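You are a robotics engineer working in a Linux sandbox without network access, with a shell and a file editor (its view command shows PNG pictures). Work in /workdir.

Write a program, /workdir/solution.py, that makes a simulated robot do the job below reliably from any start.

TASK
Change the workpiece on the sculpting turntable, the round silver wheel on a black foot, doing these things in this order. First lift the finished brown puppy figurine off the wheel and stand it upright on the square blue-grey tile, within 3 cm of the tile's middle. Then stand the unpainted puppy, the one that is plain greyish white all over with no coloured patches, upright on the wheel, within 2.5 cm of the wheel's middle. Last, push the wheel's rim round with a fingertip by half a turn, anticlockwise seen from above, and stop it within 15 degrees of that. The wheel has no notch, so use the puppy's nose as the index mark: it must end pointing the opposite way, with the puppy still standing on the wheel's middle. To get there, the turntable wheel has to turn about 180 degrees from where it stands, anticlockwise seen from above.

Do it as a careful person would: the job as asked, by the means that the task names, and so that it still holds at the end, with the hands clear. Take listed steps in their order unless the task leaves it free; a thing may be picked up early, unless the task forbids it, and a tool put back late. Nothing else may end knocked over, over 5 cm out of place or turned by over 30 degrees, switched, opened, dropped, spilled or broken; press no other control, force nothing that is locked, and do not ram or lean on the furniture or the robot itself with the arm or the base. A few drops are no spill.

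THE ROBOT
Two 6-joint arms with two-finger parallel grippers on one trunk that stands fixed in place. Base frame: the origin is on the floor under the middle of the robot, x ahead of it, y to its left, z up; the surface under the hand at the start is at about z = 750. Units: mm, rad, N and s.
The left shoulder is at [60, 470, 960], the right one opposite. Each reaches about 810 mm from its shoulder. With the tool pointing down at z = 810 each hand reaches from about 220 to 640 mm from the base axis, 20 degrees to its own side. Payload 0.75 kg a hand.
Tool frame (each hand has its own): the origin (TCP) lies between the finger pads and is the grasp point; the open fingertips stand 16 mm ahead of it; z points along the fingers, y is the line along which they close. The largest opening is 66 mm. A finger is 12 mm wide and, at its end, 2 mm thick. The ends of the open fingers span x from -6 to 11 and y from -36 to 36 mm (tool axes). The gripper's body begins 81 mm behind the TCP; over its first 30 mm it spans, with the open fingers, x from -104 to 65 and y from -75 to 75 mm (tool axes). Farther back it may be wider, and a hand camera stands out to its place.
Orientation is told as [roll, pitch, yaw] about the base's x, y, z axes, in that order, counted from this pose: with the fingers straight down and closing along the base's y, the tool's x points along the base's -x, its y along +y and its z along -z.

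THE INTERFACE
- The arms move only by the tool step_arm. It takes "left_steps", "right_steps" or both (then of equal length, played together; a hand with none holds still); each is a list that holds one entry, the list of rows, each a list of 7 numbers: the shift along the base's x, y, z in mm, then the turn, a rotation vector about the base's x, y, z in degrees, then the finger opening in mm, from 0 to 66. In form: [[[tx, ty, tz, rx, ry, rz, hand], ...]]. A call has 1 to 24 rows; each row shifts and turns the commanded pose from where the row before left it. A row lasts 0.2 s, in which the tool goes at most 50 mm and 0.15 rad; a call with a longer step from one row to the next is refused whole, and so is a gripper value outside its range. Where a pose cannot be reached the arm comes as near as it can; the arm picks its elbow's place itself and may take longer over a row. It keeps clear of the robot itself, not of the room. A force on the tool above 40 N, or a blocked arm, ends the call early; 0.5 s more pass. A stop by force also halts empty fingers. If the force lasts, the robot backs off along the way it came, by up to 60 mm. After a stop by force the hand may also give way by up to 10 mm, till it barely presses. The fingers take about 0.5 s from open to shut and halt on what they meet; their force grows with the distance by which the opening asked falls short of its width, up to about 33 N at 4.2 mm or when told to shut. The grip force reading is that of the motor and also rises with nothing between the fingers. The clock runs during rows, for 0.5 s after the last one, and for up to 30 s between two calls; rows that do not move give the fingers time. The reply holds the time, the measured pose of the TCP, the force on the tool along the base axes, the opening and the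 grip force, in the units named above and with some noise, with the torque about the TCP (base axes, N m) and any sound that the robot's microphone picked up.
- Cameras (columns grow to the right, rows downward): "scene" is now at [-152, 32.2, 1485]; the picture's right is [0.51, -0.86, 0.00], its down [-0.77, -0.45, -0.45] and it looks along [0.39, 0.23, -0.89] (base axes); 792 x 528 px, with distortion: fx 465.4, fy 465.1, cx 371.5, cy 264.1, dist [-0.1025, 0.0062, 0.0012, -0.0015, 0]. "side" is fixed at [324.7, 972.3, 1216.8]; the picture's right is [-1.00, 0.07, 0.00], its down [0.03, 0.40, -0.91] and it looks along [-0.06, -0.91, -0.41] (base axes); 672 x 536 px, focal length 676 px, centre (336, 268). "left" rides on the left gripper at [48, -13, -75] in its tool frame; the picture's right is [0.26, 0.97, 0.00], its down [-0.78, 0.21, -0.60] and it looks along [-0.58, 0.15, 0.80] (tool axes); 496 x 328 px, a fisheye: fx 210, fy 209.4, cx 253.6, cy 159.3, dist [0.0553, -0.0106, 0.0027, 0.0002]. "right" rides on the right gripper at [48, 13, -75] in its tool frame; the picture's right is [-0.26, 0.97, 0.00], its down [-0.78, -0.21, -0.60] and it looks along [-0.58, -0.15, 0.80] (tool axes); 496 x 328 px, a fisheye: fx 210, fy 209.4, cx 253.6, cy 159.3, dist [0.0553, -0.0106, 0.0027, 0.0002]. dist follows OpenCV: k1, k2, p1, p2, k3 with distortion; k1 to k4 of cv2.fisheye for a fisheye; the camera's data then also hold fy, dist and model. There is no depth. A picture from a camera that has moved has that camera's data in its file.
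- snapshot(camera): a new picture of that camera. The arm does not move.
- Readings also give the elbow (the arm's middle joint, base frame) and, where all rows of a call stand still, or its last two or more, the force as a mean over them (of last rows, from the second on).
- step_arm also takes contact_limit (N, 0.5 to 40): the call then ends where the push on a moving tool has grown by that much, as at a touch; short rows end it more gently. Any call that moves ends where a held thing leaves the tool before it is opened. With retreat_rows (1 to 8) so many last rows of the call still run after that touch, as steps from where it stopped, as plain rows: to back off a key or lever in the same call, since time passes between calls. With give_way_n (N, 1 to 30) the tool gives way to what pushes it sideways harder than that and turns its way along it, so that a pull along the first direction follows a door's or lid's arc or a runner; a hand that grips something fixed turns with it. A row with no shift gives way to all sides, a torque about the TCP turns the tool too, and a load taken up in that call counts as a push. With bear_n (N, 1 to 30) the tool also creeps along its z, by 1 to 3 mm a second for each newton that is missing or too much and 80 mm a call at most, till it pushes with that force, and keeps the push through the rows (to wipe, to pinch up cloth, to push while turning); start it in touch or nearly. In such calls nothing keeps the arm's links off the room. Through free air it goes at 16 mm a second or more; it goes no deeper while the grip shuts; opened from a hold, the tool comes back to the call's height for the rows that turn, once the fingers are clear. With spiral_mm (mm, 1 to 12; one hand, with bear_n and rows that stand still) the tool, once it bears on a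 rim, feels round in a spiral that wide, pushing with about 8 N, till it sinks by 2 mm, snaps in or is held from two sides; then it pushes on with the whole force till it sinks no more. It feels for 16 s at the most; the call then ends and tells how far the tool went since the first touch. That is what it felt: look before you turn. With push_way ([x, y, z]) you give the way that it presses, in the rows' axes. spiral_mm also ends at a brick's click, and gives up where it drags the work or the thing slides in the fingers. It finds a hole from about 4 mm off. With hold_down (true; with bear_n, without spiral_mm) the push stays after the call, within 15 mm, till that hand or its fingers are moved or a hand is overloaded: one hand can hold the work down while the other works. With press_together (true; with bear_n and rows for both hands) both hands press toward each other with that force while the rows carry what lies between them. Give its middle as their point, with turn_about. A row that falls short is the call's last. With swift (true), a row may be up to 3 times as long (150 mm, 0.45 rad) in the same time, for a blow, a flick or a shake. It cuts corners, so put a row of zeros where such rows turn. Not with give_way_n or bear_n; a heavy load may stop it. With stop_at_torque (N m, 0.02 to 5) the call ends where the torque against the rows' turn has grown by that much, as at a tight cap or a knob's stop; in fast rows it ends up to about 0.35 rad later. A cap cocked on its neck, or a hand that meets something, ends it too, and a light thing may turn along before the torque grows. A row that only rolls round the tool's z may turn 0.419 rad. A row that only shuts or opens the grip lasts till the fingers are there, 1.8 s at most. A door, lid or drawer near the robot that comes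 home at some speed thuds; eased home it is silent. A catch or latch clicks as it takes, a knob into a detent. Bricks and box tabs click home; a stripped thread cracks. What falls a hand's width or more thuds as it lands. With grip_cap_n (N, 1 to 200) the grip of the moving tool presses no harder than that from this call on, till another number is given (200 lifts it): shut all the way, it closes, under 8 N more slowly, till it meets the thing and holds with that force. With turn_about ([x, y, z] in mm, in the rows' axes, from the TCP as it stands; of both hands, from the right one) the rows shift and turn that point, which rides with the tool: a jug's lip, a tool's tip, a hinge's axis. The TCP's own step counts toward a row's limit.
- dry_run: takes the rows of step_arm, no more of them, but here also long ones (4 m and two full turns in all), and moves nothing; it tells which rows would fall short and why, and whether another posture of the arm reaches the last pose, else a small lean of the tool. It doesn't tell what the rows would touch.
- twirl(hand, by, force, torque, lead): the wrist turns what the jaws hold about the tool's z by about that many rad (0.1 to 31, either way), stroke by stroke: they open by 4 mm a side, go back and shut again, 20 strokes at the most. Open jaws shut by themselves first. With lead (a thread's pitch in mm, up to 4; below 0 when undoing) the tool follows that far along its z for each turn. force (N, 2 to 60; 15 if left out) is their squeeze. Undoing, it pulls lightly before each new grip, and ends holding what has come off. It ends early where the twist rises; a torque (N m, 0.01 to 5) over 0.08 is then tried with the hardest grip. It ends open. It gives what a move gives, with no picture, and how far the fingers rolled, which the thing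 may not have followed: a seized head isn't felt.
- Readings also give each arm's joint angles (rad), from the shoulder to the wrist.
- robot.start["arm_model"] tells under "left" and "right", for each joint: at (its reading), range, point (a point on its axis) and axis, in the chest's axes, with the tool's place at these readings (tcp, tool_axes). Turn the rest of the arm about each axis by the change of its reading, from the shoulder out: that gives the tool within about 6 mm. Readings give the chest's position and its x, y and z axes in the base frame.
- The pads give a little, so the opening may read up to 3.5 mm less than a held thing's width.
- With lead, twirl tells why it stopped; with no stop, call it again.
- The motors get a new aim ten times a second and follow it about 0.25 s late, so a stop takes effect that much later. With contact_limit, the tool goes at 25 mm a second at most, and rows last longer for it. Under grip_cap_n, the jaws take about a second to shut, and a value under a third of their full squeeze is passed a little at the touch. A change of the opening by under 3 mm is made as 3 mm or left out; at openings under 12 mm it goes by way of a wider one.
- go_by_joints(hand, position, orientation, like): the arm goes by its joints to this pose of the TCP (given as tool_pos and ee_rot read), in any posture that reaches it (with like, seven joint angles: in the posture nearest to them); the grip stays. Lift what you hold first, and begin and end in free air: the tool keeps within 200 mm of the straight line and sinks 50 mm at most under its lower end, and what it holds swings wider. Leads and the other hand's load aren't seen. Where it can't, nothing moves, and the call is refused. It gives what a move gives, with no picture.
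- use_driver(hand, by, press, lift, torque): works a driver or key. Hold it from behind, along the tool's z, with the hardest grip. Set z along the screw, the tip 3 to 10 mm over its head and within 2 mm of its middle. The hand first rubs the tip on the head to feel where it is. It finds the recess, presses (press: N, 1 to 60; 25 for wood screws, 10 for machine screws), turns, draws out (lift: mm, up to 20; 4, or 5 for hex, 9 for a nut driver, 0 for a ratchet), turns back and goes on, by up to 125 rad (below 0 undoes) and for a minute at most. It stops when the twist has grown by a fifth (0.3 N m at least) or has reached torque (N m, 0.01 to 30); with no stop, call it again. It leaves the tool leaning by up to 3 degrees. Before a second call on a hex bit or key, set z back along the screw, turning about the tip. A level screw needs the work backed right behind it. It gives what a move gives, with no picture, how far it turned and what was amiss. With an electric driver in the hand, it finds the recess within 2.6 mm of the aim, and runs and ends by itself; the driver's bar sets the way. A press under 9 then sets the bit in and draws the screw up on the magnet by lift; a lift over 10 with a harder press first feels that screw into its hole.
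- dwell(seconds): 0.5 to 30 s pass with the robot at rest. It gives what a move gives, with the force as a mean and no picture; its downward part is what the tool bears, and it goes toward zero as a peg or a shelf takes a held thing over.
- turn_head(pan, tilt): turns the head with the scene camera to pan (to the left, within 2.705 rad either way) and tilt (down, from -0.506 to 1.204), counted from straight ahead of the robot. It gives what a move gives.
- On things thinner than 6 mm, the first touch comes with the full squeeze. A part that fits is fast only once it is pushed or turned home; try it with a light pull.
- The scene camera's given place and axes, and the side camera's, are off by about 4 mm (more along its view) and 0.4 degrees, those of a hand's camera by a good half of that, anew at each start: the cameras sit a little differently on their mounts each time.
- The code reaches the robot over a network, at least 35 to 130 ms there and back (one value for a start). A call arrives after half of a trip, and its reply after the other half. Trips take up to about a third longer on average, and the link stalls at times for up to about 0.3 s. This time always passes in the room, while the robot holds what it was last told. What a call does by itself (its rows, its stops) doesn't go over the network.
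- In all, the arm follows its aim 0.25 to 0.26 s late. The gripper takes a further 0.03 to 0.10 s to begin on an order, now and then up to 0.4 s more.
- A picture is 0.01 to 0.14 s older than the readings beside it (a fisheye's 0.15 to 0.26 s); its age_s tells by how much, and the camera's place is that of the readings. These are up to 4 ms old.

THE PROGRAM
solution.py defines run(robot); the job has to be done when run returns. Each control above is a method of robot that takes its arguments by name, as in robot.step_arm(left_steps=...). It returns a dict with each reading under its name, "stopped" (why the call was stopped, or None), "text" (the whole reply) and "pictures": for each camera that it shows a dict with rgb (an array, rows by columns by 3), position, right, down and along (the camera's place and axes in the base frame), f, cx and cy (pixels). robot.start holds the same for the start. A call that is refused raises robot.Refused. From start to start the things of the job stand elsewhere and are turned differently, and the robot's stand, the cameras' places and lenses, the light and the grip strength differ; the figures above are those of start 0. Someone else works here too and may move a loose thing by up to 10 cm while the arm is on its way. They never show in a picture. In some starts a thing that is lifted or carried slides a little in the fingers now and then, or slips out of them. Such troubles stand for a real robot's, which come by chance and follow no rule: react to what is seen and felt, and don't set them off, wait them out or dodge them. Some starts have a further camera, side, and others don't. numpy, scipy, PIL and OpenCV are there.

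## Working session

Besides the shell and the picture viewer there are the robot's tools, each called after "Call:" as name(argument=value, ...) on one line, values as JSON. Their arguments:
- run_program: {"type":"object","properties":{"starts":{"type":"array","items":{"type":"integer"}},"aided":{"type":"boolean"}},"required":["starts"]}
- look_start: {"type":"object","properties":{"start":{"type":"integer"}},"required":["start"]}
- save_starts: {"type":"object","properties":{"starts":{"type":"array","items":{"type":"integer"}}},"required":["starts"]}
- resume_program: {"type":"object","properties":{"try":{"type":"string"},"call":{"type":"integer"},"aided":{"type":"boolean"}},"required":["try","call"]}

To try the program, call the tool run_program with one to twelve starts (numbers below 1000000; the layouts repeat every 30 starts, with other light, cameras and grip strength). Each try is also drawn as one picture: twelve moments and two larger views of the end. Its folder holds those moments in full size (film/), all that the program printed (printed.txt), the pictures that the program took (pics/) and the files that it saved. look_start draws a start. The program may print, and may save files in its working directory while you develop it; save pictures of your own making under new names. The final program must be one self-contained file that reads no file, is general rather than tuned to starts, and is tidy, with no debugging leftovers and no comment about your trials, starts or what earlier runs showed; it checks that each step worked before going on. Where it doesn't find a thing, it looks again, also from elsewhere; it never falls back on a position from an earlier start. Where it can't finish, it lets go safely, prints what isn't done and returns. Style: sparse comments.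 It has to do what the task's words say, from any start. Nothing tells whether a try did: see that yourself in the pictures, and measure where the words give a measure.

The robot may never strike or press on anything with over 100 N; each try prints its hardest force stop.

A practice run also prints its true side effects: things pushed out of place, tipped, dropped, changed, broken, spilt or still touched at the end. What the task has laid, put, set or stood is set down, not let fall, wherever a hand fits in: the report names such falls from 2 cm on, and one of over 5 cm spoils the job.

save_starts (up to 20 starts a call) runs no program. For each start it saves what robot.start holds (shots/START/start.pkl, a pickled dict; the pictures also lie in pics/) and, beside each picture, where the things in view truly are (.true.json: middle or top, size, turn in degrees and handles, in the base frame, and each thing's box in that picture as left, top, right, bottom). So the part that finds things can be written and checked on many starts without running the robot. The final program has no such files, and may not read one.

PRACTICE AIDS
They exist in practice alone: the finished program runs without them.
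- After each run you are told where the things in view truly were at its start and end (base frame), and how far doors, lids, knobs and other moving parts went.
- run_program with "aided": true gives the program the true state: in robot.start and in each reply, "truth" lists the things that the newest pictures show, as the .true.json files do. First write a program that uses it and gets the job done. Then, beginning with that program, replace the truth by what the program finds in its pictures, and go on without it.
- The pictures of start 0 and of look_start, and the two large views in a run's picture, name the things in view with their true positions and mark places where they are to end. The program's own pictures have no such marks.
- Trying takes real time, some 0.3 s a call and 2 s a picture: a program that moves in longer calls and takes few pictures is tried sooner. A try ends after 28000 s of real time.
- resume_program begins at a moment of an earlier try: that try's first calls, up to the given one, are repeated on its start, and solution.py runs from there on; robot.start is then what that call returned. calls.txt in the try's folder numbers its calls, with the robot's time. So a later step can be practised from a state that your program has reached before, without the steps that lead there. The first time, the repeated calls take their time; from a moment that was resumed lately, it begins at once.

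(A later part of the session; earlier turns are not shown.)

```bash
cd /workdir/dev; ls; wc -l see.py act.py dbg.py; cat see.py
```

```text
a.png
act.py
b.png
base.py
build.py
c.png
cal.py
calpics.pkl
cam.py
dbg.py
fit0.pkl
fit1.pkl
fit2.py
fit3.py
fitmodel.py
kin.py
lg.py
mk.py
model.py
obs.pkl
parts.pkl
parts0.pkl
parts1.pkl
pol.py
see.py
see_old.py
sheet.py
t1.py
t10.py
t11.py
t12.py
t2.py
t3.py
t4.py
t5.py
t6.py
t7.py
t8.py
t9.py
v1.py
v2.py
z2.py
zoom.py
  449 see.py
  509 act.py
   58 dbg.py
 1016 total
"""Swap the puppy figurine on the sculpting turntable and push the wheel round by half a turn."""
from copy import copy
from dataclasses import dataclass

import cv2
import numpy as np
from scipy.optimize import least_squares
from scipy.spatial.transform import Rotation

# Lengths are in mm and angles in degrees, in the base frame; joint angles are in rad.
TABLE_Z = 750.0
TILE_Z, TILE_HALF = TABLE_Z + 6, 60.0
WHEEL_Z, WHEEL_R, GROOVES = TABLE_Z + 41, 75.0, (20.0, 35.0, 50.0)
STAND_X, STAND_Z = 190.0, 836.0  # front edge and top of the robot's own stand
WORK_MIDDLE, WORK_HALF = np.array([420.0, 0.0]), (260.0, 560.0)
UP = np.array([0.0, 0.0, 1.0])

# The figurine as ellipsoids (x: nose, y: ears, z: up, from a point 28 mm above its foot):
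# middle, half axes, roll, yaw, log shade of the brown one. Parts off the middle come in pairs.
PUPPY_PARTS = [
#PARTS
]
PUPPY_FOOT, PUPPY_RADIUS = -28.0, 32.0
BROWN, WHITE = "brown puppy", "unpainted puppy"
USUAL_LIGHT = {BROWN: np.float32([-0.8, 0.7, 0.1, 0.1, 0.35, -0.5, 0, 0, -0.3, 0, 0, -0.6]),
               WHITE: np.float32([-0.35, 0, 0.1, 0.1, 0.25, -0.6, 0, 0, -0.4, 0, 0, -0.6])}


def turn(axis, degrees):
    return Rotation.from_euler(axis, degrees, degrees=True).as_matrix()


def rotation(vector):
    return cv2.Rodrigues(np.radians(np.asarray(vector, float)))[0]


def rotation_vector(matrix):
    return Rotation.from_matrix(matrix).as_rotvec(degrees=True)


def wrap(degrees):
    return (degrees + 180) % 360 - 180


def bearing(v):
    return float(np.degrees(np.arctan2(v[1], v[0])))


def direction(degrees):
    a = np.radians(degrees)
    return np.stack([np.cos(a), np.sin(a), np.zeros_like(a)], -1)


def unit(v):
    return v / np.linalg.norm(v, axis=-1, keepdims=True)


def apart(a, b):
    return float(np.hypot(a[0] - b[0], a[1] - b[1]))


def blur(image, sigma):
    return cv2.GaussianBlur(image, (0, 0), sigma)


def disc(radius):
    n = 2 * int(round(radius)) + 1
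    return cv2.getStructuringElement(cv2.MORPH_ELLIPSE, (n, n))


def correlate(image, kernel):
    return cv2.filter2D(image, -1, np.float32(kernel), borderType=cv2.BORDER_CONSTANT)


def peak(score):
    return np.unravel_index(np.argmax(score), score.shape)


@dataclass
class Pose:
    origin: np.ndarray
    axes: np.ndarray

    def __matmul__(self, other):
        return Pose(self.at(other.origin), self.axes @ other.axes)

    def at(self, points):
        return self.origin + points @ self.axes.T

    def inverse(self):
        return Pose(-self.origin @ self.axes, self.axes.T)

    def to(self, other):
        """The step (shift and rotation vector) that leads to the other pose."""
        return np.r_[other.origin - self.origin, rotation_vector(other.axes @ self.axes.T)]

    def moved(self, step):
        return Pose(self.origin + step[:3], rotation(step[3:]) @ self.axes)

    def shifted(self, shift):
        return Pose(self.origin + shift, self.axes)

    def backed(self, distance):
        return self.shifted(-distance * self.axes[:, 2])

    @property
    def heading(self):
        return bearing(self.axes[:, 0])

    @property
    def tilt(self):
        return float(np.degrees(np.arccos(np.clip(self.axes[2, 2], -1, 1))))


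def pose_of(origin, axes):
    return Pose(np.array(origin, float), Rotation.from_matrix(np.transpose(axes)).as_matrix())


class Picture:
    """A picture with its camera; `clear` marks the pixels that the robot's black parts do not hide."""

    def __init__(self, data, correction=None):
        self.rgb = np.float32(data["rgb"])
        self.log = np.log(self.rgb[..., 1] + 25)
        camera = pose_of(data["position"], [data["right"], data["down"], data["along"]])
        camera = correction @ camera if correction else camera
        self.position, self.axes = camera.origin, camera.axes
        self.focal = np.array([data["f"], data.get("fy", data["f"])])
        self.centre = np.array([data["cx"], data["cy"]])
        self.lens = np.array(data.get("dist", np.zeros(5)), float)
        self.on_hand = data.get("model") == "fisheye"
        self.clear = 1 - np.float32(self._black_parts())
        self.tint = tint(blur(self.rgb, 1))
        self.grey = np.clip(np.percentile(self.tint[self.clear > 0, 0], 80), -0.35, 0)

    def _black_parts(self):
        bright = blur(self.rgb, 1).max(-1)
        dark = np.uint8(bright < 0.3 * np.percentile(bright, 90))
        _, labels, stats, _ = cv2.connectedComponentsWithStats(cv2.morphologyEx(dark, cv2.MORPH_OPEN, disc(2)))
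        large = stats[:, cv2.CC_STAT_AREA] > 1500
        large[0] = False
        return cv2.dilate(np.uint8(large[labels]), disc(3))

    def project(self, points):
        q, k = (points - self.position) @ self.axes, self.lens
        if self.on_hand:
            r = np.hypot(q[..., 0], q[..., 1]) + 1e-9
            t = np.arctan2(r, q[..., 2])
            flat = q[..., :2] * (t * np.polyval([*k[3::-1], 1], t * t) / r)[..., None]
        else:
            x, y = np.moveaxis(np.clip(q[..., :2] / np.maximum(q[..., 2:], 1), -1.4, 1.4), -1, 0)
            r2 = x * x + y * y
            g = 1 + r2 * (k[0] + r2 * (k[1] + r2 * k[4]))
            flat = np.stack([x * g + 2 * k[2] * x * y + k[3] * (r2 + 2 * x * x),
                             y * g + 2 * k[3] * x * y + k[2] * (r2 + 2 * y * y)], -1)
        return flat * self.focal + self.centre

    def sample(self, image, points):
        """The image's values at a grid of points in space, and which of them are in plain view."""
        uv = np.float32(self.project(points))
        values = cv2.remap(image, uv, None, cv2.INTER_CUBIC, borderMode=cv2.BORDER_REPLICATE)
        seen = cv2.remap(self.clear, uv, None, cv2.INTER_LINEAR) > 0.99
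        if self.position[2] > STAND_Z:
            share = (STAND_Z - points[..., 2]) / (self.position[2] - points[..., 2])
            seen &= points[..., 0] + share * (self.position[0] - points[..., 0]) > STAND_X
        return values, np.float32(seen)

    def without(self, points):
        """The picture with the outline of these points masked."""
        other = copy(self)
        other.clear = cv2.fillConvexPoly(self.clear.copy(), cv2.convexHull(np.int32(self.project(points))), 0)
        return other

    def mm_per_pixel(self, point):
        return np.linalg.norm(point - self.position) / self.focal[0]


def level_grid(middle, z, half, step):
    x, y = (np.arange(-(h // step), h // step + 1) * step for h in np.broadcast_to(half, 2))
    x, y = np.meshgrid(middle[0] + x, middle[1] + y, indexing="ij")
    return np.dstack([x, y, np.full_like(x, z, float)])


def tint(rgb):
    """Log blue and log green against red."""
    return np.log((rgb[..., [2, 1]] + 4).clip(1) / (rgb[..., :1] + 4).clip(1))


def find_tile(picture, near=None):
    """The middle of the bluest grey patch if that is a square of the tile's size, else None."""
    step = 2.0
    grid = level_grid(WORK_MIDDLE, TILE_Z, WORK_HALF, step) if near is None else level_grid(near, TILE_Z, 220, step)
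    tints, seen = picture.sample(picture.tint, grid)
    blue, green = np.moveaxis(blur(tints, 0.8), -1, 0)
    grey = (np.abs(blue) < 0.45) & (np.abs(green - blue / 2) < 0.1) & (seen > 0)
    bluest = cv2.erode(np.float32(np.where(grey, blue, -9)), disc(12 / step)).max()
    pull = 0 if near is None else 0.3 * np.linalg.norm(grid[..., :2] - near[:2], axis=-1)
    offsets = level_grid((0, 0), 0, 104, step)
    fits = []
    for angle in range(0, 90, 3):
        out = np.abs(offsets @ turn("z", angle)).max(-1) - TILE_HALF
        kernel = np.where(out < 0, 1.0, np.where(out < 12, -1.0, 0.0))
        for margin in (0.08, 0.15):
            votes = np.where(grey & (blue > bluest - margin), seen, -seen)
            score = correlate(votes, kernel) - pull
            fits.append((score.max(), peak(score), kernel, votes))
    _, at, kernel, votes = max(fits, key=lambda fit: fit[0])
    inside, border = ([correlate(m, part)[at] for m in (votes, seen)] for part in (kernel > 0, kernel < 0))
    if inside[1] < 0.25 * (kernel > 0).sum() or border[1] < 0.25 * (kernel < 0).sum():
        return None
    return grid[at] if inside[0] > 0.45 * inside[1] and border[0] < -0.65 * border[1] else None


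def find_wheel(picture, near=None):
    """The middle of the wheel's top from the edge of its rim, or None."""
    step = 1.5
    grid = level_grid(WORK_MIDDLE, WHEEL_Z, WORK_HALF, step) if near is None else level_grid(near, WHEEL_Z, 200, step)
    image, seen = picture.sample(picture.log, grid)
    gx, gy = np.gradient(blur(image, 0.9))
    weight = seen / (gx * gx + gy * gy + 0.012 ** 2)
    x, y, _ = np.moveaxis(level_grid((0, 0), 0, 84, step), -1, 0)
    ring = np.exp(-0.5 * ((np.hypot(x, y) - WHEEL_R) / 1.5) ** 2)
    ring, twice = ring / ring.sum(), 2 * np.arctan2(y, x)
    score = (correlate((gx * gx - gy * gy) * weight, ring * np.cos(twice))
             + correlate(2 * gx * gy * weight, ring * np.sin(twice)))
    at = peak(score)
    return grid[at] if score[at] > 0.45 else None


def fit_wheel(picture, near):
    """The pose of the wheel's top as a hand camera sees it, from the grooves in it, or None."""
    fine = blur(picture.log, 0.7)
    lines = np.clip(cv2.morphologyEx(fine, cv2.MORPH_BLACKHAT, disc(2)), 0, 0.08)
    lines -= blur(lines, 3)
    radius = np.linalg.norm(level_grid((0, 0), 0, 56, 1.0), axis=-1)
    rings = sum(np.exp(-0.5 * (radius - r) ** 2) for r in GROOVES)
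    fits = []
    for z in WHEEL_Z + np.arange(-15, 16, 5):
        grid = level_grid(near, z, 95, 1.0)
        score = correlate(np.multiply(*picture.sample(lines, grid)), rings)
        fits.append((score.max(), grid[peak(score)]))
    start = max(fits, key=lambda fit: fit[0])[1]

    spokes = np.tile(direction(np.arange(0, 360, 4.0)), (len(GROOVES), 1))
    radii = np.repeat(GROOVES, 90)
    pose = np.r_[start, 0, 0]
    for width in (3.0, 2.0, 1.5):
        across = np.linspace(-width, width, 25)
        points = pose[:3] + (spokes[:, None] * (radii[:, None] + across)[..., None]) @ rotation([*pose[3:], 0]).T
        values, seen = picture.sample(lines, points)
        values = cv2.blur(values, (1, 3))
        best = values.argmax(1)
        used = (seen.min(1) > 0) & (values.max(1) > 0.006) & (best > 0) & (best < 24)
        if used.sum() < 40:
            return None
        rays, wanted = points[np.arange(len(best)), best][used] - picture.position, radii[used]
        weights = np.sqrt(np.minimum(values.max(1)[used] / 0.03, 1))

        def misses(q):
            normal = rotation([*q[3:], 0])[:, 2]
            hits = picture.position + rays * ((q[:3] - picture.position) @ normal / (rays @ normal))[:, None]
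            off = (np.linalg.norm(hits - q[:3], axis=1) - wanted) * weights
            return np.r_[off, (q[2] - WHEEL_Z) / 20, q[3:] / 8]

        fit = least_squares(misses, pose, loss="soft_l1", f_scale=0.3)
        pose = fit.x
    agreeing = (np.abs(fit.fun[:-3] / weights) < 0.5).sum()
    return Pose(pose[:3], rotation([*pose[3:], 0])) if agreeing > max(50, 0.6 * used.sum()) else None


class Figurine:
    """Ray-casts the puppy into terms whose weighted sum gives its look in any soft light."""

    def __init__(self, parts):
        rows = [(p, side) for p in parts for side in ((1, -1) if p[1] else (1,))]
        self.centres = np.float32([(p[0], side * p[1], p[2]) for p, side in rows])
        self.shades = np.float32([p[8] for p, _ in rows])
        axes = np.array([turn("xz", [side * p[6], side * p[7]]) for p, side in rows])
        sizes = np.array([p[3:6] for p, _ in rows])[:, None]
        forms = np.float32((axes / sizes ** 2) @ axes.transpose(0, 2, 1))
        self.square = forms.reshape(-1, 9).T
        self.slope = forms.transpose(1, 0, 2).reshape(3, -1)
        self.linear = np.einsum("kij,kj->ki", forms, self.centres)
        self.constant = (self.linear * self.centres).sum(1)
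        ball = np.vstack([direction(np.arange(0, 360, 20)) * np.cos(a) + UP * np.sin(a) for a in np.linspace(-1.5, 1.5, 11)])
        self.skin = (self.centres[:, None] + ball @ (axes * sizes).transpose(0, 2, 1)).reshape(-1, 3)
        self.skin[:, 2] = np.maximum(self.skin[:, 2], PUPPY_FOOT)

    def depth(self, axes):
        """How far the figurine reaches below its origin when it is turned like this."""
        return -(self.skin @ axes[2]).min()

    def _product(self, a, b):
        return (a[:, :, None] * b[:, None]).reshape(-1, 9) @ self.square

    def _level(self, points):
        return self._product(points, points) - 2 * points @ self.linear.T + self.constant

    def cast(self, eye, rays, pose):
        """The rays that hit, and there: 1, shade, normal, occlusion, direction of the occlusion."""
        axes = np.float32(pose.axes)
        eye, rays = np.float32(pose.inverse().at(eye)), rays @ axes
        points = eye - rays * (rays @ eye)[:, None]
        hit = np.flatnonzero((points ** 2).sum(1) < PUPPY_RADIUS ** 2)
        rays, points = rays[hit], points[hit]
        a, b = self._product(rays, rays), self._product(rays, points) - rays @ self.linear.T
        root = b * b - a * (self._level(points) - 1)
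        depths = np.where(root > 0, (-b - np.sqrt(np.abs(root))) / a, np.float32(1e4))
        points = points + rays * depths.min(1)[:, None]
        keep = (depths.min(1) < 1e3) & (points[:, 2] > PUPPY_FOOT - 2)
        hit, points, part = hit[keep], points[keep], depths.argmin(1)[keep]
        own = np.arange(len(hit)), part
        away = (points @ self.slope).reshape(len(hit), len(self.shades), 3) - self.linear
        away /= np.sqrt(np.einsum("nki,nki->nk", away, away))[..., None]
        normals = away[own]
        close = 1 / np.sqrt(np.maximum(self._level(points), 1))
        cover = np.clip((close - np.einsum("nki,ni->nk", away, normals)) / (1 + close), 0, 1)
        cover *= np.sqrt(cover) * close * close
        cover[own] = 0
        bent = -np.einsum("nk,nki->ni", cover, away)
        return hit, np.column_stack([np.ones(len(hit), np.float32), self.shades[part], normals @ axes.T,
                                     cover.sum(1), bent @ axes.T])


FIGURINE = Figurine(PUPPY_PARTS)
STANDING = [turn("z", yaw) for yaw in range(0, 360, 20)]
LYING = [turn("zyz", [roll, 95, yaw]) for roll in range(0, 360, 45) for yaw in range(0, 360, 24)]


class View:
    """A square cut-out of a picture, seen straight toward a point, for matching a puppy."""

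    def __init__(self, picture, puppy, middle, half=38.0, finest=0.7):
        self.eye, self.puppy = picture.position, puppy
        self.softness = 0.8 * picture.mm_per_pixel(middle)
        self.step = max(finest, 0.8 * self.softness)
        along = unit(middle - self.eye)
        down = unit(np.cross(along, picture.axes[:, 0]))
        self.across = np.array([down, np.cross(down, along)])
        self.offsets = level_grid((0, 0), 0, half, self.step)[..., :2]
        self.points = middle + self.offsets @ self.across
        self.rays = np.float32(unit(self.points - self.eye).reshape(-1, 3))
        image, self.seen = picture.sample(picture.log, self.points)
        self.detail = self.band(image, self.seen, 0)[..., 0]

    def band(self, layers, seen, softness=1):
        """Keeps the detail between the camera's blur and 4 mm."""
        seen = np.atleast_3d(seen)
        layers = np.atleast_3d(blur(layers, np.hypot(0.8, softness * self.softness / self.step)))
        mean, share = (np.atleast_3d(blur(a, 4 / self.step)) for a in (layers * seen, seen))
        return (layers - mean / (share + 1e-3)) * seen

    def terms(self, pose):
        """Nine terms for the figurine, two for the slope of the background and one for the shadow."""
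        out = np.zeros((len(self.rays), 12), np.float32)
        out[:, 9:11] = self.offsets.reshape(-1, 2) / 30
        floor = pose.origin[2] - FIGURINE.depth(pose.axes)
        ground = self.rays * (np.float32(floor - self.eye[2]) / np.minimum(self.rays[:, 2:], -0.05))
        for centre in pose.at(FIGURINE.centres[:2]):
            v = np.float32(centre - self.eye) - ground
            d2 = np.einsum("ni,ni->n", v, v) + 1
            out[:, 11] += 170 * v[:, 2] / (d2 * np.sqrt(d2))
        hit, values = FIGURINE.cast(self.eye, self.rays, pose)
        out[hit] = 0
        out[hit, :9] = values
        out[:, 1] *= self.puppy == BROWN
        return out.reshape(*self.seen.shape, 12)

    def explain(self, pose):
        """Fits the light near the figurine: weights, their terms, what is left and where it counts."""
        terms = self.terms(pose)
        zone = cv2.dilate(np.uint8(terms[..., 0]), disc(4 / self.step)) * self.seen > 0
        a, y = self.band(terms, self.seen)[zone], self.detail[zone]
        light = np.float32(np.linalg.solve(a.T @ a + 0.3 * np.eye(12), a.T @ y + 0.3 * USUAL_LIGHT[self.puppy]))
        return light, a, y - a @ light, zone

    def match(self, pose):
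        """The share of the detail there that the figurine explains."""
        _, _, rest, zone = self.explain(pose)
        if zone.sum() * self.step ** 2 < 700:
            return 0.0
        return float(1 - (rest ** 2).mean() / ((self.detail[zone] ** 2).mean() + 1e-6))


def resting(pose, eye, level):
    """The pose slid along the line of sight until the figurine rests on that level."""
    ray = pose.origin - eye
    return Pose(eye + ray * (level + FIGURINE.depth(pose.axes) - eye[2]) / ray[2], pose.axes)


def fit_puppy(picture, puppy, pose, level=None, upright=False, rounds=8):
    """Moves the model until it explains the picture best; gives the match and the pose."""
    for _ in range(rounds):
        view = View(picture, puppy, pose.origin)
        shifts = view.across if level else [*view.across, 3 * unit(pose.origin - view.eye)]
        spins = [UP] if upright else np.eye(3)
        motions = view.step * np.array([[*s, 0, 0, 0] for s in shifts] + [[0, 0, 0, *3.5 * s] for s in spins])
        light, terms, rest, zone = view.explain(pose)
        slopes = np.dstack([(view.terms(pose.moved(m)) - view.terms(pose.moved(-m))) @ light / 2 for m in motions])
        a = np.hstack([view.band(slopes, view.seen)[zone], terms])
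        amounts = np.linalg.solve(a.T @ a + 0.01 * np.eye(a.shape[1]), a.T @ rest)[:len(motions)]
        pose = pose.moved(np.clip(amounts, -3, 3) @ motions)
        pose = resting(pose, view.eye, level) if level else pose
        if np.abs(amounts).max() < 0.1:
            break
    return View(picture, puppy, pose.origin).match(pose), pose


def spot_puppy(picture, puppy, near, reach, attitudes):
    """Places within reach of a point where colour and shading are like the puppy's, best first."""
    middle = near + UP * FIGURINE.depth(attitudes[0])
    spacing = 0.35 * np.linalg.norm(middle - picture.position)
    spots = []
    for cell in level_grid(middle, middle[2], np.add(reach, 0.49 * spacing), spacing).reshape(-1, 3):
        wide, close = (View(picture, puppy, cell, half, 1.6) for half in (34 + 0.7 * spacing, 34))
        rays = wide.points - wide.eye
        places = wide.eye + rays * (middle[2] - wide.eye[2]) / np.minimum(rays[..., 2:], -1)
        tints = picture.sample(picture.tint, wide.points)[0]
        colour, colour_squared = (blur(t, 6 / wide.step) for t in (tints, tints ** 2))
        brown = colour[..., 0] < picture.grey - 0.33
        patchy = np.sqrt((colour_squared - colour ** 2).sum(-1).clip(0)) * (puppy == WHITE)
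        allowed = ((np.abs(places - cell)[..., :2] < 0.55 * spacing) & (np.abs(places - middle)[..., :2] < reach)).all(-1)
        allowed &= (blur(wide.seen, 12 / wide.step) > 0.75) & (brown == (puppy == BROWN))
        if not allowed.any():
            continue
        window = np.clip((34 - np.linalg.norm(close.offsets, axis=-1)) / 6, 0, 1)
        energy = correlate(wide.detail ** 2, window)
        for axes in attitudes:
            model = close.band(close.terms(Pose(cell, axes)) @ USUAL_LIGHT[puppy], np.ones_like(close.seen))[..., 0]
            score = 2 * correlate(wide.detail, model * window) / (energy + (model ** 2 * window).sum())
            score = (score - patchy) * allowed
            at = peak(score)
            spots.append((score[at], Pose(places[at], axes)))
    return sorted(spots, key=lambda spot: -spot[0])


def match_puppy(picture, puppy, near, reach, upright):
    """The best match and pose of a puppy that stands or lies on the level of a point, within reach of it."""
    tried, fits = [], [(0.0, None)]
    for score, pose in spot_puppy(picture, puppy, near, reach, STANDING if upright else LYING):
        steps = [other.to(pose) for other in tried]
        if score > 0.15 and all(np.linalg.norm(s[:3]) > 20 or np.linalg.norm(s[3:]) > 35 for s in steps):
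            tried.append(pose)
            match, pose = fit_puppy(picture, puppy, pose, near[2], upright, rounds=4)
            fits.append((match + 0.5 * score, pose))
        if len(tried) == 8:
            break
    _, pose = max(fits, key=lambda fit: fit[0])
    return (0.0, None) if pose is None else fit_puppy(picture, puppy, pose, near[2], upright)
```

```bash
cd /workdir/dev; cat act.py
```

```text
DOWN = np.diag([-1.0, 1.0, -1.0])
JOINTS = [0, 1, 3, 4, 5, 6]
WRIST, REACH = 200.0, 578.0
OPEN, AJAR, GRIP_N = 66.0, 54.0, 18.0
CLEAR_Z = WHEEL_Z + 105  # an empty hand passes over everything at this height
CARRY_Z = WHEEL_Z + 68
FINGERTIP = np.array([6.0, 0.0, 16.0])
HAND_BODY = np.array([(x, y, z) for x in (-104, -60, -20, 20, 65) for y in (-75, -37, 0, 37, 75) for z in (-81, -111)])
# Likely size of the joints' offsets (degrees), of the camera's shift and of its turn on its mount.
ERROR_SIZES = np.array([1.2, 1.2, 1.2, 3, 3, 3, 2.3, 2.3, 2.3, 0.25, 0.25, 0.25])


class Unfinished(Exception):
    """The job cannot go on."""


class Setback(Exception):
    """A step went wrong and is to be tried again."""


def leaning(yaw, lean):
    """Tool axes with the fingers leaning from straight down toward that bearing, closing across it."""
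    return turn("yz", [-lean, yaw]) @ DOWN


def finger_points(opening):
    outline = [(-6, 3, 16), (7, 3, 16), (-8, 12, -5), (14, 12, -5), (-12, 32, -50), (22, 32, -50)]
    return np.array([(x, side * (y + opening / 2), z) for x, y, z in outline for side in (1, -1)])


class Arm:
    """One arm, steered by where its hand truly is as far as the calibration tells."""

    def __init__(self, robot, side):
        self.robot, self.side = robot, side
        model = robot.start["arm_model"][side]
        chest = pose_of(robot.start["chest position"], robot.start["chest axes"])
        self.rest, points, axes = (np.array(model[key])[JOINTS] for key in ("at", "point", "axis"))
        self.points, self.axes = chest.at(points), unit(axes) @ chest.axes.T
        self.tool = chest @ pose_of(model["tcp"], model["tool_axes"])
        self.shoulder = self.points[1]
        self.errors, self.calibrated, self.grip = np.zeros(12), False, OPEN
        self.read(robot.start)
        self.aim = self.reading

    def read(self, reply):
        self.joints = np.array(reply[f"{self.side}_joint angles"])[JOINTS]
        axes = Rotation.from_euler("xyz", reply[f"{self.side}_ee_rot"]).as_matrix() @ DOWN
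        self.reading = Pose(np.array(reply[f"{self.side}_tool_pos"], float), axes)
        self.opening = reply[f"{self.side}_opening"]

    def forward(self, joints):
        pose = self.tool
        for point, axis, angle in reversed(list(zip(self.points, self.axes, np.degrees(joints - self.rest)))):
            spin = rotation(axis * angle)
            pose = Pose(point - spin @ point, spin) @ pose
        return pose

    def inverse(self, pose):
        upper, fore = np.linalg.norm(self.points[[2, 4]] - self.points[[1, 2]], axis=1)

        def triangle(tool):
            w = tool.backed(WRIST).origin - self.shoulder
            d = min(np.linalg.norm(w), upper + fore - 1)
            rise = np.arcsin(unit(w)[2]) + np.arccos((upper ** 2 + d ** 2 - fore ** 2) / (2 * upper * d))
            return np.array([np.arctan2(w[1], w[0]), rise, np.arccos((upper ** 2 + fore ** 2 - d ** 2) / (2 * upper * fore))])

        arm = self.rest[:3] + triangle(self.tool) - triangle(pose)
        straight = self.forward(np.r_[arm, 0, 0, 0])
        return np.r_[arm, Rotation.from_matrix(straight.axes.T @ pose.axes).as_euler("ZYZ") * [-1, 1, -1]]

    def stretch(self, pose):
        return np.linalg.norm(pose.backed(WRIST).origin - self.shoulder)

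    def within_reach(self, pose):
        """The pose drawn in toward the shoulder as far as needed."""
        w = pose.backed(WRIST).origin - self.shoulder
        excess = np.hypot(w[0], w[1]) - np.sqrt(REACH ** 2 - w[2] ** 2)
        return pose.shifted(-max(excess, 0) * direction(bearing(w)))

    def outward(self, point):
        return bearing(point - self.shoulder)

    def strain(self, pose):
        """How awkward the pose is for this arm; infinite where it cannot take it."""
        stretch = self.stretch(pose)
        if not 180 < stretch < REACH + 6:
            return np.inf
        roll, bend, spin = np.abs(np.degrees(self.inverse(pose)[3:]))
        if roll > 120 or spin > 160 or not 18 < bend < 118:
            return np.inf
        return (max(stretch - 545, 0) / 12) ** 2 + (roll / 45) ** 2 + (spin / 60) ** 2 + (max(40 - bend, 0) / 8) ** 2

    def correction(self, joints, errors, camera=False):
        """What takes the hand, or its camera, from where it is read to where it is."""
        true = self.forward(joints + np.radians(errors[:6]))
        if camera:
            true = true @ Pose(errors[6:9], rotation(errors[9:]))
        return true @ self.forward(joints).inverse()

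    @property
    def pose(self):
        return self.correction(self.joints, self.errors) @ self.reading

    def picture(self):
        data = self.robot.snapshot(camera=self.side)["pictures"][self.side]
        return Picture(data, self.correction(self.joints, self.errors, camera=True))

    def fit_errors(self, sightings, wheel):
        """Fits the errors so that all sightings show one level wheel; gives its middle and the worst miss."""
        def misses(x):
            tops = [self.correction(joints, x[:12], camera=True) @ top for joints, top in sightings]
            each = [np.r_[top.origin - [*x[12:], WHEEL_Z], 1.5 * np.degrees(top.axes[:2, 2])] for top in tops]
            return np.r_[np.ravel(each) / 0.6, x[:12] / ERROR_SIZES, (x[12:] - wheel[:2]) / 5]

        fit = least_squares(misses, np.r_[self.errors, wheel[:2]])
        self.errors = fit.x[:12]
        return np.r_[fit.x[12:], WHEEL_Z], 0.6 * np.abs(fit.fun[:-14]).max()

    def play(self, aims, speed=25.0, **options):
        """Moves the aim through these poses at so many mm a row, then rests."""
        rows = []
        for aim in aims:
            step = self.aim.to(aim)
            count = int(max(np.linalg.norm(step[:3]) / speed, np.linalg.norm(step[3:]) / 8)) + 1
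            rows += [[*map(float, step / count), self.grip]] * count
            self.aim = aim
        for first in range(0, len(rows), 24):
            reply = self.robot.step_arm(**{f"{self.side}_steps": [rows[first:first + 24]]}, **options)
            self.read(reply)
            if reply["stopped"] or "out of reach" in reply["text"]:
                self.aim = self.reading
                raise Setback(reply["stopped"] or "a pose was out of reach")

    def set_grip(self, opening):
        self.grip = float(opening)
        self.play([self.aim] * 3, grip_cap_n=GRIP_N)

    def reach(self, target, tolerance=1.5, speed=20.0):
        """Goes straight to the target and takes up what the soft joints fall short."""
        for _ in range(5):
            miss = self.pose.to(target)
            if 0 < miss[2] < 3:
                miss[2] = 0
            if np.linalg.norm(miss[:3]) < tolerance and np.linalg.norm(miss[3:]) < tolerance:
                return
            self.play([self.aim.moved(miss)], speed)

    def rise(self, height):
        for _ in range(3):
            missing = height - self.pose.origin[2]
            if missing > 8:
                self.play([self.aim.shifted(UP * (missing + 10))], 40)

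    def travel(self, target, height=CLEAR_Z, tolerance=4.0):
        """Goes up to the height, across with the wrist turning the way that its joints allow, and down."""
        target = self.within_reach(target)
        step = self.pose.to(target)
        if np.linalg.norm(step[:2]) > 25 or np.linalg.norm(step[3:]) > 20:
            self.rise(height)
            start, end = self.pose, self.within_reach(target.shifted(UP * max(height - target.origin[2], 0)))
            first, last = self.inverse(start), self.inverse(end)
            count = int(max(np.linalg.norm(end.origin - start.origin) / 24, np.abs(last - first).max() / 0.1)) + 2
            aims = []
            for share in np.arange(1, count + 1) / count:
                axes = self.forward(first + share * (last - first)).axes
                pose = self.within_reach(Pose(start.origin + share * (end.origin - start.origin) + 8 * UP, axes))
                aims.append(self.forward(self.inverse(pose) - np.radians(self.errors[:6])))
            self.play(aims, 40)
        self.reach(target, tolerance)

    def touch_down(self, floor, press):
        """Sinks in small steps until the hand, near the height `floor`, stays behind its aim by `press` more."""
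        behind = -np.inf
        for _ in range(30):
            height = self.pose.origin[2]
            self.play([self.aim.shifted(-2 * UP)])
            sunk = height - self.pose.origin[2]
            behind = 0 if sunk > 0.9 else behind + 2 - sunk
            if behind > press + 6 * (height > floor + 5):
                return
            if height < floor - 12:
                break
        raise Setback("the hand met no surface")

    def park(self):
        self.grip = OPEN
        self.travel(Pose(self.shoulder + [270, -0.1 * self.shoulder[1], 25], DOWN), tolerance=25)


SURE = {BROWN: 0.72, WHITE: 0.58}
LIKELY = {BROWN: 0.6, WHITE: 0.45}
WHEEL_VIEWS = [(0, 20, 110), (-45, 25, 70), (-85, 25, 70), (0, 10, 70), (85, 25, 70), (45, 25, 70), (0, 35, 70)]
HOVER = 65.0
RIM_PATH_R, STROKE = WHEEL_R - 9, 60.0


class Job:
    def __init__(self, robot):
        self.robot = robot
        self.arms = [Arm(robot, side) for side in ("left", "right")]
        self.wheel = self.tile = None
        self.puppies = {BROWN: None, WHITE: None}

    def goal(self, puppy):
        return self.tile if puppy == BROWN else self.wheel

    def level(self, point):
        if apart(point, self.wheel) < WHEEL_R:
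            return self.wheel[2]
        return TILE_Z if apart(point, self.tile) < TILE_HALF + 5 else TABLE_Z

    def at_goal(self, puppy, margin=15):
        pose = self.puppies[puppy]
        return pose is not None and pose.tilt < 10 and apart(pose.origin, self.goal(puppy)) < margin

    # Looking

    def views(self):
        """Pictures of the table, first by the head and then from above by each hand."""
        for arm in self.arms:
            arm.park()
        for pan, tilt in ((0, 0.92), (0.3, 1.0), (-0.3, 1.0)):
            self.robot.turn_head(pan=pan, tilt=tilt)
            yield Picture(self.robot.snapshot(camera="scene")["pictures"]["scene"])
        for arm in self.arms:
            for x, share in ((290, 0.7), (290, 0.15), (420, 0.3), (420, 0.8)):
                above = np.array([x, share * arm.shoulder[1], CLEAR_Z + 50])
                arm.travel(Pose(above, leaning(0.5 * arm.outward(above), 0)), tolerance=15)
                yield arm.picture()
            arm.park()

    def survey(self, *puppies):
        """Finds the wheel, the tile and these puppies afresh."""
        wheel = tile = None
        missing = list(puppies)
        for picture in self.views():
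            wheel = find_wheel(picture) if wheel is None else wheel
            tile = find_tile(picture) if tile is None else tile
            if wheel is None or tile is None:
                continue
            self.wheel, self.tile = wheel, tile
            for puppy in list(missing):
                self.puppies[puppy] = self.search(picture, puppy, WORK_MIDDLE, WORK_HALF)
                if self.puppies[puppy]:
                    missing.remove(puppy)
            if not missing:
                return
        lost = "wheel" if wheel is None else "tile" if tile is None else missing[0]
        raise Unfinished(f"the {lost} is nowhere to be seen")

    def search(self, picture, puppy, near, reach):
        """The pose of a puppy that stands or lies within reach of a point, or None."""
        best, found = LIKELY[puppy], None
        areas = [(np.r_[near[:2], TABLE_Z], reach)]
        if np.all(np.abs(near[:2] - self.wheel[:2]) < np.add(reach, WHEEL_R)):
            areas.insert(0, (self.wheel, WHEEL_R))
        for upright in (True, False):
            for middle, half in areas:
                _, pose = match_puppy(picture, puppy, middle, half, upright)
                if pose and abs(self.level(pose.origin) - middle[2]) < 10:
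                    match, pose = fit_puppy(picture, puppy, pose, self.level(pose.origin), upright)
                    if match > best:
                        best, found = match, pose
                if best > SURE[puppy]:
                    return found
        return found

    def watch(self, picture, puppy):
        """Updates a puppy's pose from a close picture."""
        last = self.puppies[puppy]
        match, pose = fit_puppy(picture, puppy, last, self.level(last.origin), last.tilt < 10)
        self.puppies[puppy] = pose if match > SURE[puppy] else self.search(picture, puppy, last.origin, 45)
        if self.puppies[puppy] is None:
            raise Setback(f"the {puppy} is not where it was")
        return self.puppies[puppy]

    def sight_wheel(self, picture):
        top = fit_wheel(picture, self.wheel)
        if top is None:
            near = find_wheel(picture, self.wheel)
            top = None if near is None else fit_wheel(picture, near)
        return top

    def over_wheel(self, arm, yaw=0, lean=20, distance=70):
        return Pose(self.wheel + 35 * UP, leaning(arm.outward(self.wheel) + yaw, lean)).backed(distance)

    def take_up(self, arm):
        """Gives the arm the room and, once, calibrates it on the wheel, which it sees from several sides."""
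        for other in self.arms:
            if other is not arm:
                other.park()
        if arm.calibrated:
            return
        sightings, told = [], self.wheel
        for view in WHEEL_VIEWS:
            arm.travel(self.over_wheel(arm, *view), tolerance=12)
            top = self.sight_wheel(arm.picture())
            if top:
                sightings.append((arm.joints, arm.correction(arm.joints, arm.errors, camera=True).inverse() @ top))
                self.wheel, miss = arm.fit_errors(sightings, told)
                if miss > 5 or apart(self.wheel, told) > 25:
                    break
        else:
            arm.calibrated = len(sightings) >= 4
        if not arm.calibrated:
            arm.errors = np.zeros(12)
            raise Setback("the views of the wheel do not agree")

    # Planning

    def crowding(self, hand, puppy, opening):
        """How near the hand comes to the table, the stand, the wheel and the other puppy; infinite at a touch."""
        posts = [(self.wheel, WHEEL_R, self.wheel[2])]
        posts += [(pose.origin, 26, pose.origin[2] + 30) for name, pose in self.puppies.items() if pose and name != puppy]
        cost = 0
        for points, least, wanted in ((finger_points(opening), 0, 12), (HAND_BODY, 3, 30)):
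            x, y, z = hand.at(points).T
            gaps = [z - TABLE_Z, np.maximum(x - STAND_X, z - STAND_Z)]
            gaps += [np.maximum(np.hypot(x - at[0], y - at[1]) - radius, z - top) for at, radius, top in posts]
            gap = np.min(gaps)
            cost += np.inf if gap < least else 30 * (max(wanted - gap, 0) / (wanted - least)) ** 2
        return cost

    def pose_cost(self, arm, hand, puppy, opening):
        cost = self.crowding(hand, puppy, opening)
        if cost < np.inf:
            lean = np.degrees(np.arcsin(-hand.axes[2, 0]))
            cost += arm.strain(hand) + ((lean - 20) / 15) ** 2
        return cost

    def grasps(self, puppy):
        """Ways to take the head between the pads: the hand's pose, the opening and a cost."""
        pose = self.puppies[puppy]
        head = pose.at(FIGURINE.centres[0])
        yaws = pose.heading + np.arange(0, 360, 90) if pose.tilt < 10 else bearing(pose.axes[:, 2]) + np.array([0, 180])
        for yaw in yaws:
            by_ears = abs(direction(yaw + 90) @ pose.axes[:, 1])
            opening = AJAR + (OPEN - AJAR) * by_ears
            for lean in range(-30, 56, 5):
                hand = Pose(head, leaning(yaw, lean)).backed(-3)
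                low = self.level(head) + 4 - hand.at(finger_points(opening))[:, 2].min()
                yield hand.backed(max(low, 0) / np.cos(np.radians(lean))), opening, 25 * by_ears

    def placing(self, arm, puppy, held):
        """The cost and the pose of the hand that stands the puppy, held like this, on its goal."""
        stands = (Pose(self.goal(puppy) - PUPPY_FOOT * UP, turn("z", yaw)) for yaw in range(0, 360, 15))
        hands = [stand @ held.inverse() for stand in stands]
        return min(((self.pose_cost(arm, hand, puppy, OPEN), hand) for hand in hands), key=lambda option: option[0])

    def plan(self, puppy):
        """The arm, the hand's pose and the opening for taking the puppy to its goal."""
        options = []
        for arm in self.arms:
            for hand, opening, cost in self.grasps(puppy):
                cost += self.pose_cost(arm, hand, puppy, opening)
                if cost < np.inf:
                    cost += self.placing(arm, puppy, hand.inverse() @ self.puppies[puppy])[0]
                    near = np.linalg.norm(arm.pose.to(hand.backed(HOVER))) < 25
                    options.append((cost - 3 * near, arm, hand, opening))
        cost, *plan = min(options, key=lambda option: option[0], default=(np.inf,))
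        if cost == np.inf:
            raise Unfinished(f"no hand can take the {puppy} from where it is")
        return plan

    # Doing

    def pick(self, puppy):
        """Grips the puppy; gives the arm and the puppy's pose in its hand."""
        seen = False
        for _ in range(5):
            arm, hand, opening = self.plan(puppy)
            if seen and np.linalg.norm(arm.pose.to(arm.within_reach(hand.backed(HOVER)))) < 25:
                break
            self.take_up(arm)
            arm.grip = opening
            arm.travel(hand.backed(HOVER))
            seen = self.watch(arm.picture(), puppy)
        else:
            raise Setback(f"the {puppy} keeps changing its place")
        grasp = self.puppies[puppy].inverse() @ hand
        for distance in (35, 0):
            arm.reach((self.puppies[puppy] @ grasp).backed(distance))
            before = self.puppies[puppy]
            if np.linalg.norm(before.to(self.watch(arm.picture(), puppy))) > 12:
                raise Setback(f"the {puppy} has been moved")
        arm.reach(self.puppies[puppy] @ grasp)
        held = arm.pose.inverse() @ self.puppies[puppy]
        arm.set_grip(0)
        arm.rise(CARRY_Z)
        return arm, held

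    def hold(self, arm, puppy, picture, held):
        """The puppy's pose in the hand now, for it may have slid."""
        if arm.opening < 12:
            raise Setback(f"the {puppy} is not in the hand")
        match, pose = fit_puppy(picture, puppy, arm.pose @ held, rounds=12)
        return arm.pose.inverse() @ pose if match > LIKELY[puppy] - 0.1 else held

    def sight_goal(self, picture, puppy):
        """Updates the goal from a close picture; False if that does not show it."""
        if puppy == BROWN:
            tile = find_tile(picture, self.tile)
            self.tile = self.tile if tile is None else tile
            return tile is not None
        top = self.sight_wheel(picture)
        self.wheel = top.origin if top else self.wheel
        return bool(top)

    def place(self, arm, puppy, held):
        held = self.hold(arm, puppy, arm.picture(), held)
        extra = 0
        for _ in range(6):
            cost, hand = self.placing(arm, puppy, held)
            if cost == np.inf:
                raise Setback(f"the {puppy} cannot be stood on its goal like this")
            goal = self.goal(puppy)
            arm.travel(hand.backed(max(CARRY_Z - hand.origin[2], 0) + extra), CARRY_Z)
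            picture = arm.picture()
            held = self.hold(arm, puppy, picture, held)
            if not self.sight_goal(picture.without((arm.pose @ held).at(FIGURINE.skin)), puppy):
                extra += 45
            elif apart(goal, self.goal(puppy)) < 20:
                break
            else:
                extra = 0
        else:
            raise Setback(f"the goal of the {puppy} is not where it was")
        stand = Pose(self.goal(puppy) - PUPPY_FOOT * UP, turn("z", (hand @ held).heading))
        arm.reach((stand @ held.inverse()).shifted(22 * UP), 3)
        held = self.hold(arm, puppy, arm.picture(), held)
        hand = stand @ held.inverse()
        arm.reach(hand.shifted(13 * UP), 3, speed=10)
        arm.touch_down(hand.origin[2], 2.5)
        self.puppies[puppy] = stand
        arm.set_grip(OPEN)
        arm.reach(arm.within_reach(arm.pose.backed(HOVER)), 10, speed=30)
        picture = arm.picture()
        self.sight_goal(picture.without(stand.at(FIGURINE.skin)), puppy)
        self.watch(picture, puppy)

    def back_off(self):
        """Sets down what a hand still holds and takes the hands up."""
        for arm in self.arms:
            arm.grip = OPEN
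            arm.rise(CLEAR_Z)

    def transfer(self, puppy):
        for _ in range(8):
            try:
                arm, held = self.pick(puppy)
                self.place(arm, puppy, held)
            except Setback as setback:
                print(f"Trying again: {setback}")
                self.back_off()
                self.survey(puppy)
                continue
            if self.at_goal(puppy):
                return
        raise Unfinished(f"the {puppy} could not be set down on its goal")

    def nose(self, arm):
        """The bearing of the nose of the puppy on the wheel."""
        arm.grip = OPEN
        arm.travel(self.over_wheel(arm))
        picture = arm.picture()
        self.sight_goal(picture, WHITE)
        return self.watch(picture, WHITE).heading

    def stroke(self, arm, angle):
        """Pushes the rim round with the shut fingers' tip, ending on the side that faces the shoulder."""
        outward = arm.outward(self.wheel)
        axes = leaning(outward, 20)
        count = int(abs(angle) / 5) + 1
        tips = self.wheel - RIM_PATH_R * direction(outward + np.linspace(-angle, 0, count + 1))
        path = [Pose(tip - axes @ FINGERTIP, axes) for tip in tips]
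        arm.reach(path[0].shifted(UP * (CLEAR_Z - 15 - path[0].origin[2])), 6)
        arm.set_grip(0)
        arm.reach(path[0].shifted(14 * UP), 2.5)
        arm.touch_down(path[0].origin[2], 4.5)
        start = arm.aim
        arm.play([start.moved(path[0].to(pose)) for pose in path[1:]])
        arm.rise(CLEAR_Z - 15)

    def turn_wheel(self):
        arm = min(self.arms, key=lambda arm: apart(arm.shoulder, self.wheel))
        self.take_up(arm)
        nose, left = self.nose(arm), 180.0
        for _ in range(10):
            angle = left / np.ceil(abs(left) / (STROKE + 10))
            self.stroke(arm, angle + 4 * np.sign(angle))
            self.puppies[WHITE] = self.puppies[WHITE].moved(np.r_[0, 0, 0, UP * angle])
            last, nose = nose, self.nose(arm)
            left -= wrap(nose - last)
            if abs(left) < 5:
                return
        raise Unfinished("the wheel does not follow the finger")

    def run(self):
        self.survey(BROWN, WHITE)
        self.transfer(BROWN)
        self.transfer(WHITE)
        self.turn_wheel()
        for arm in self.arms:
            arm.park()


def run(robot):
    Job(robot).run()
```

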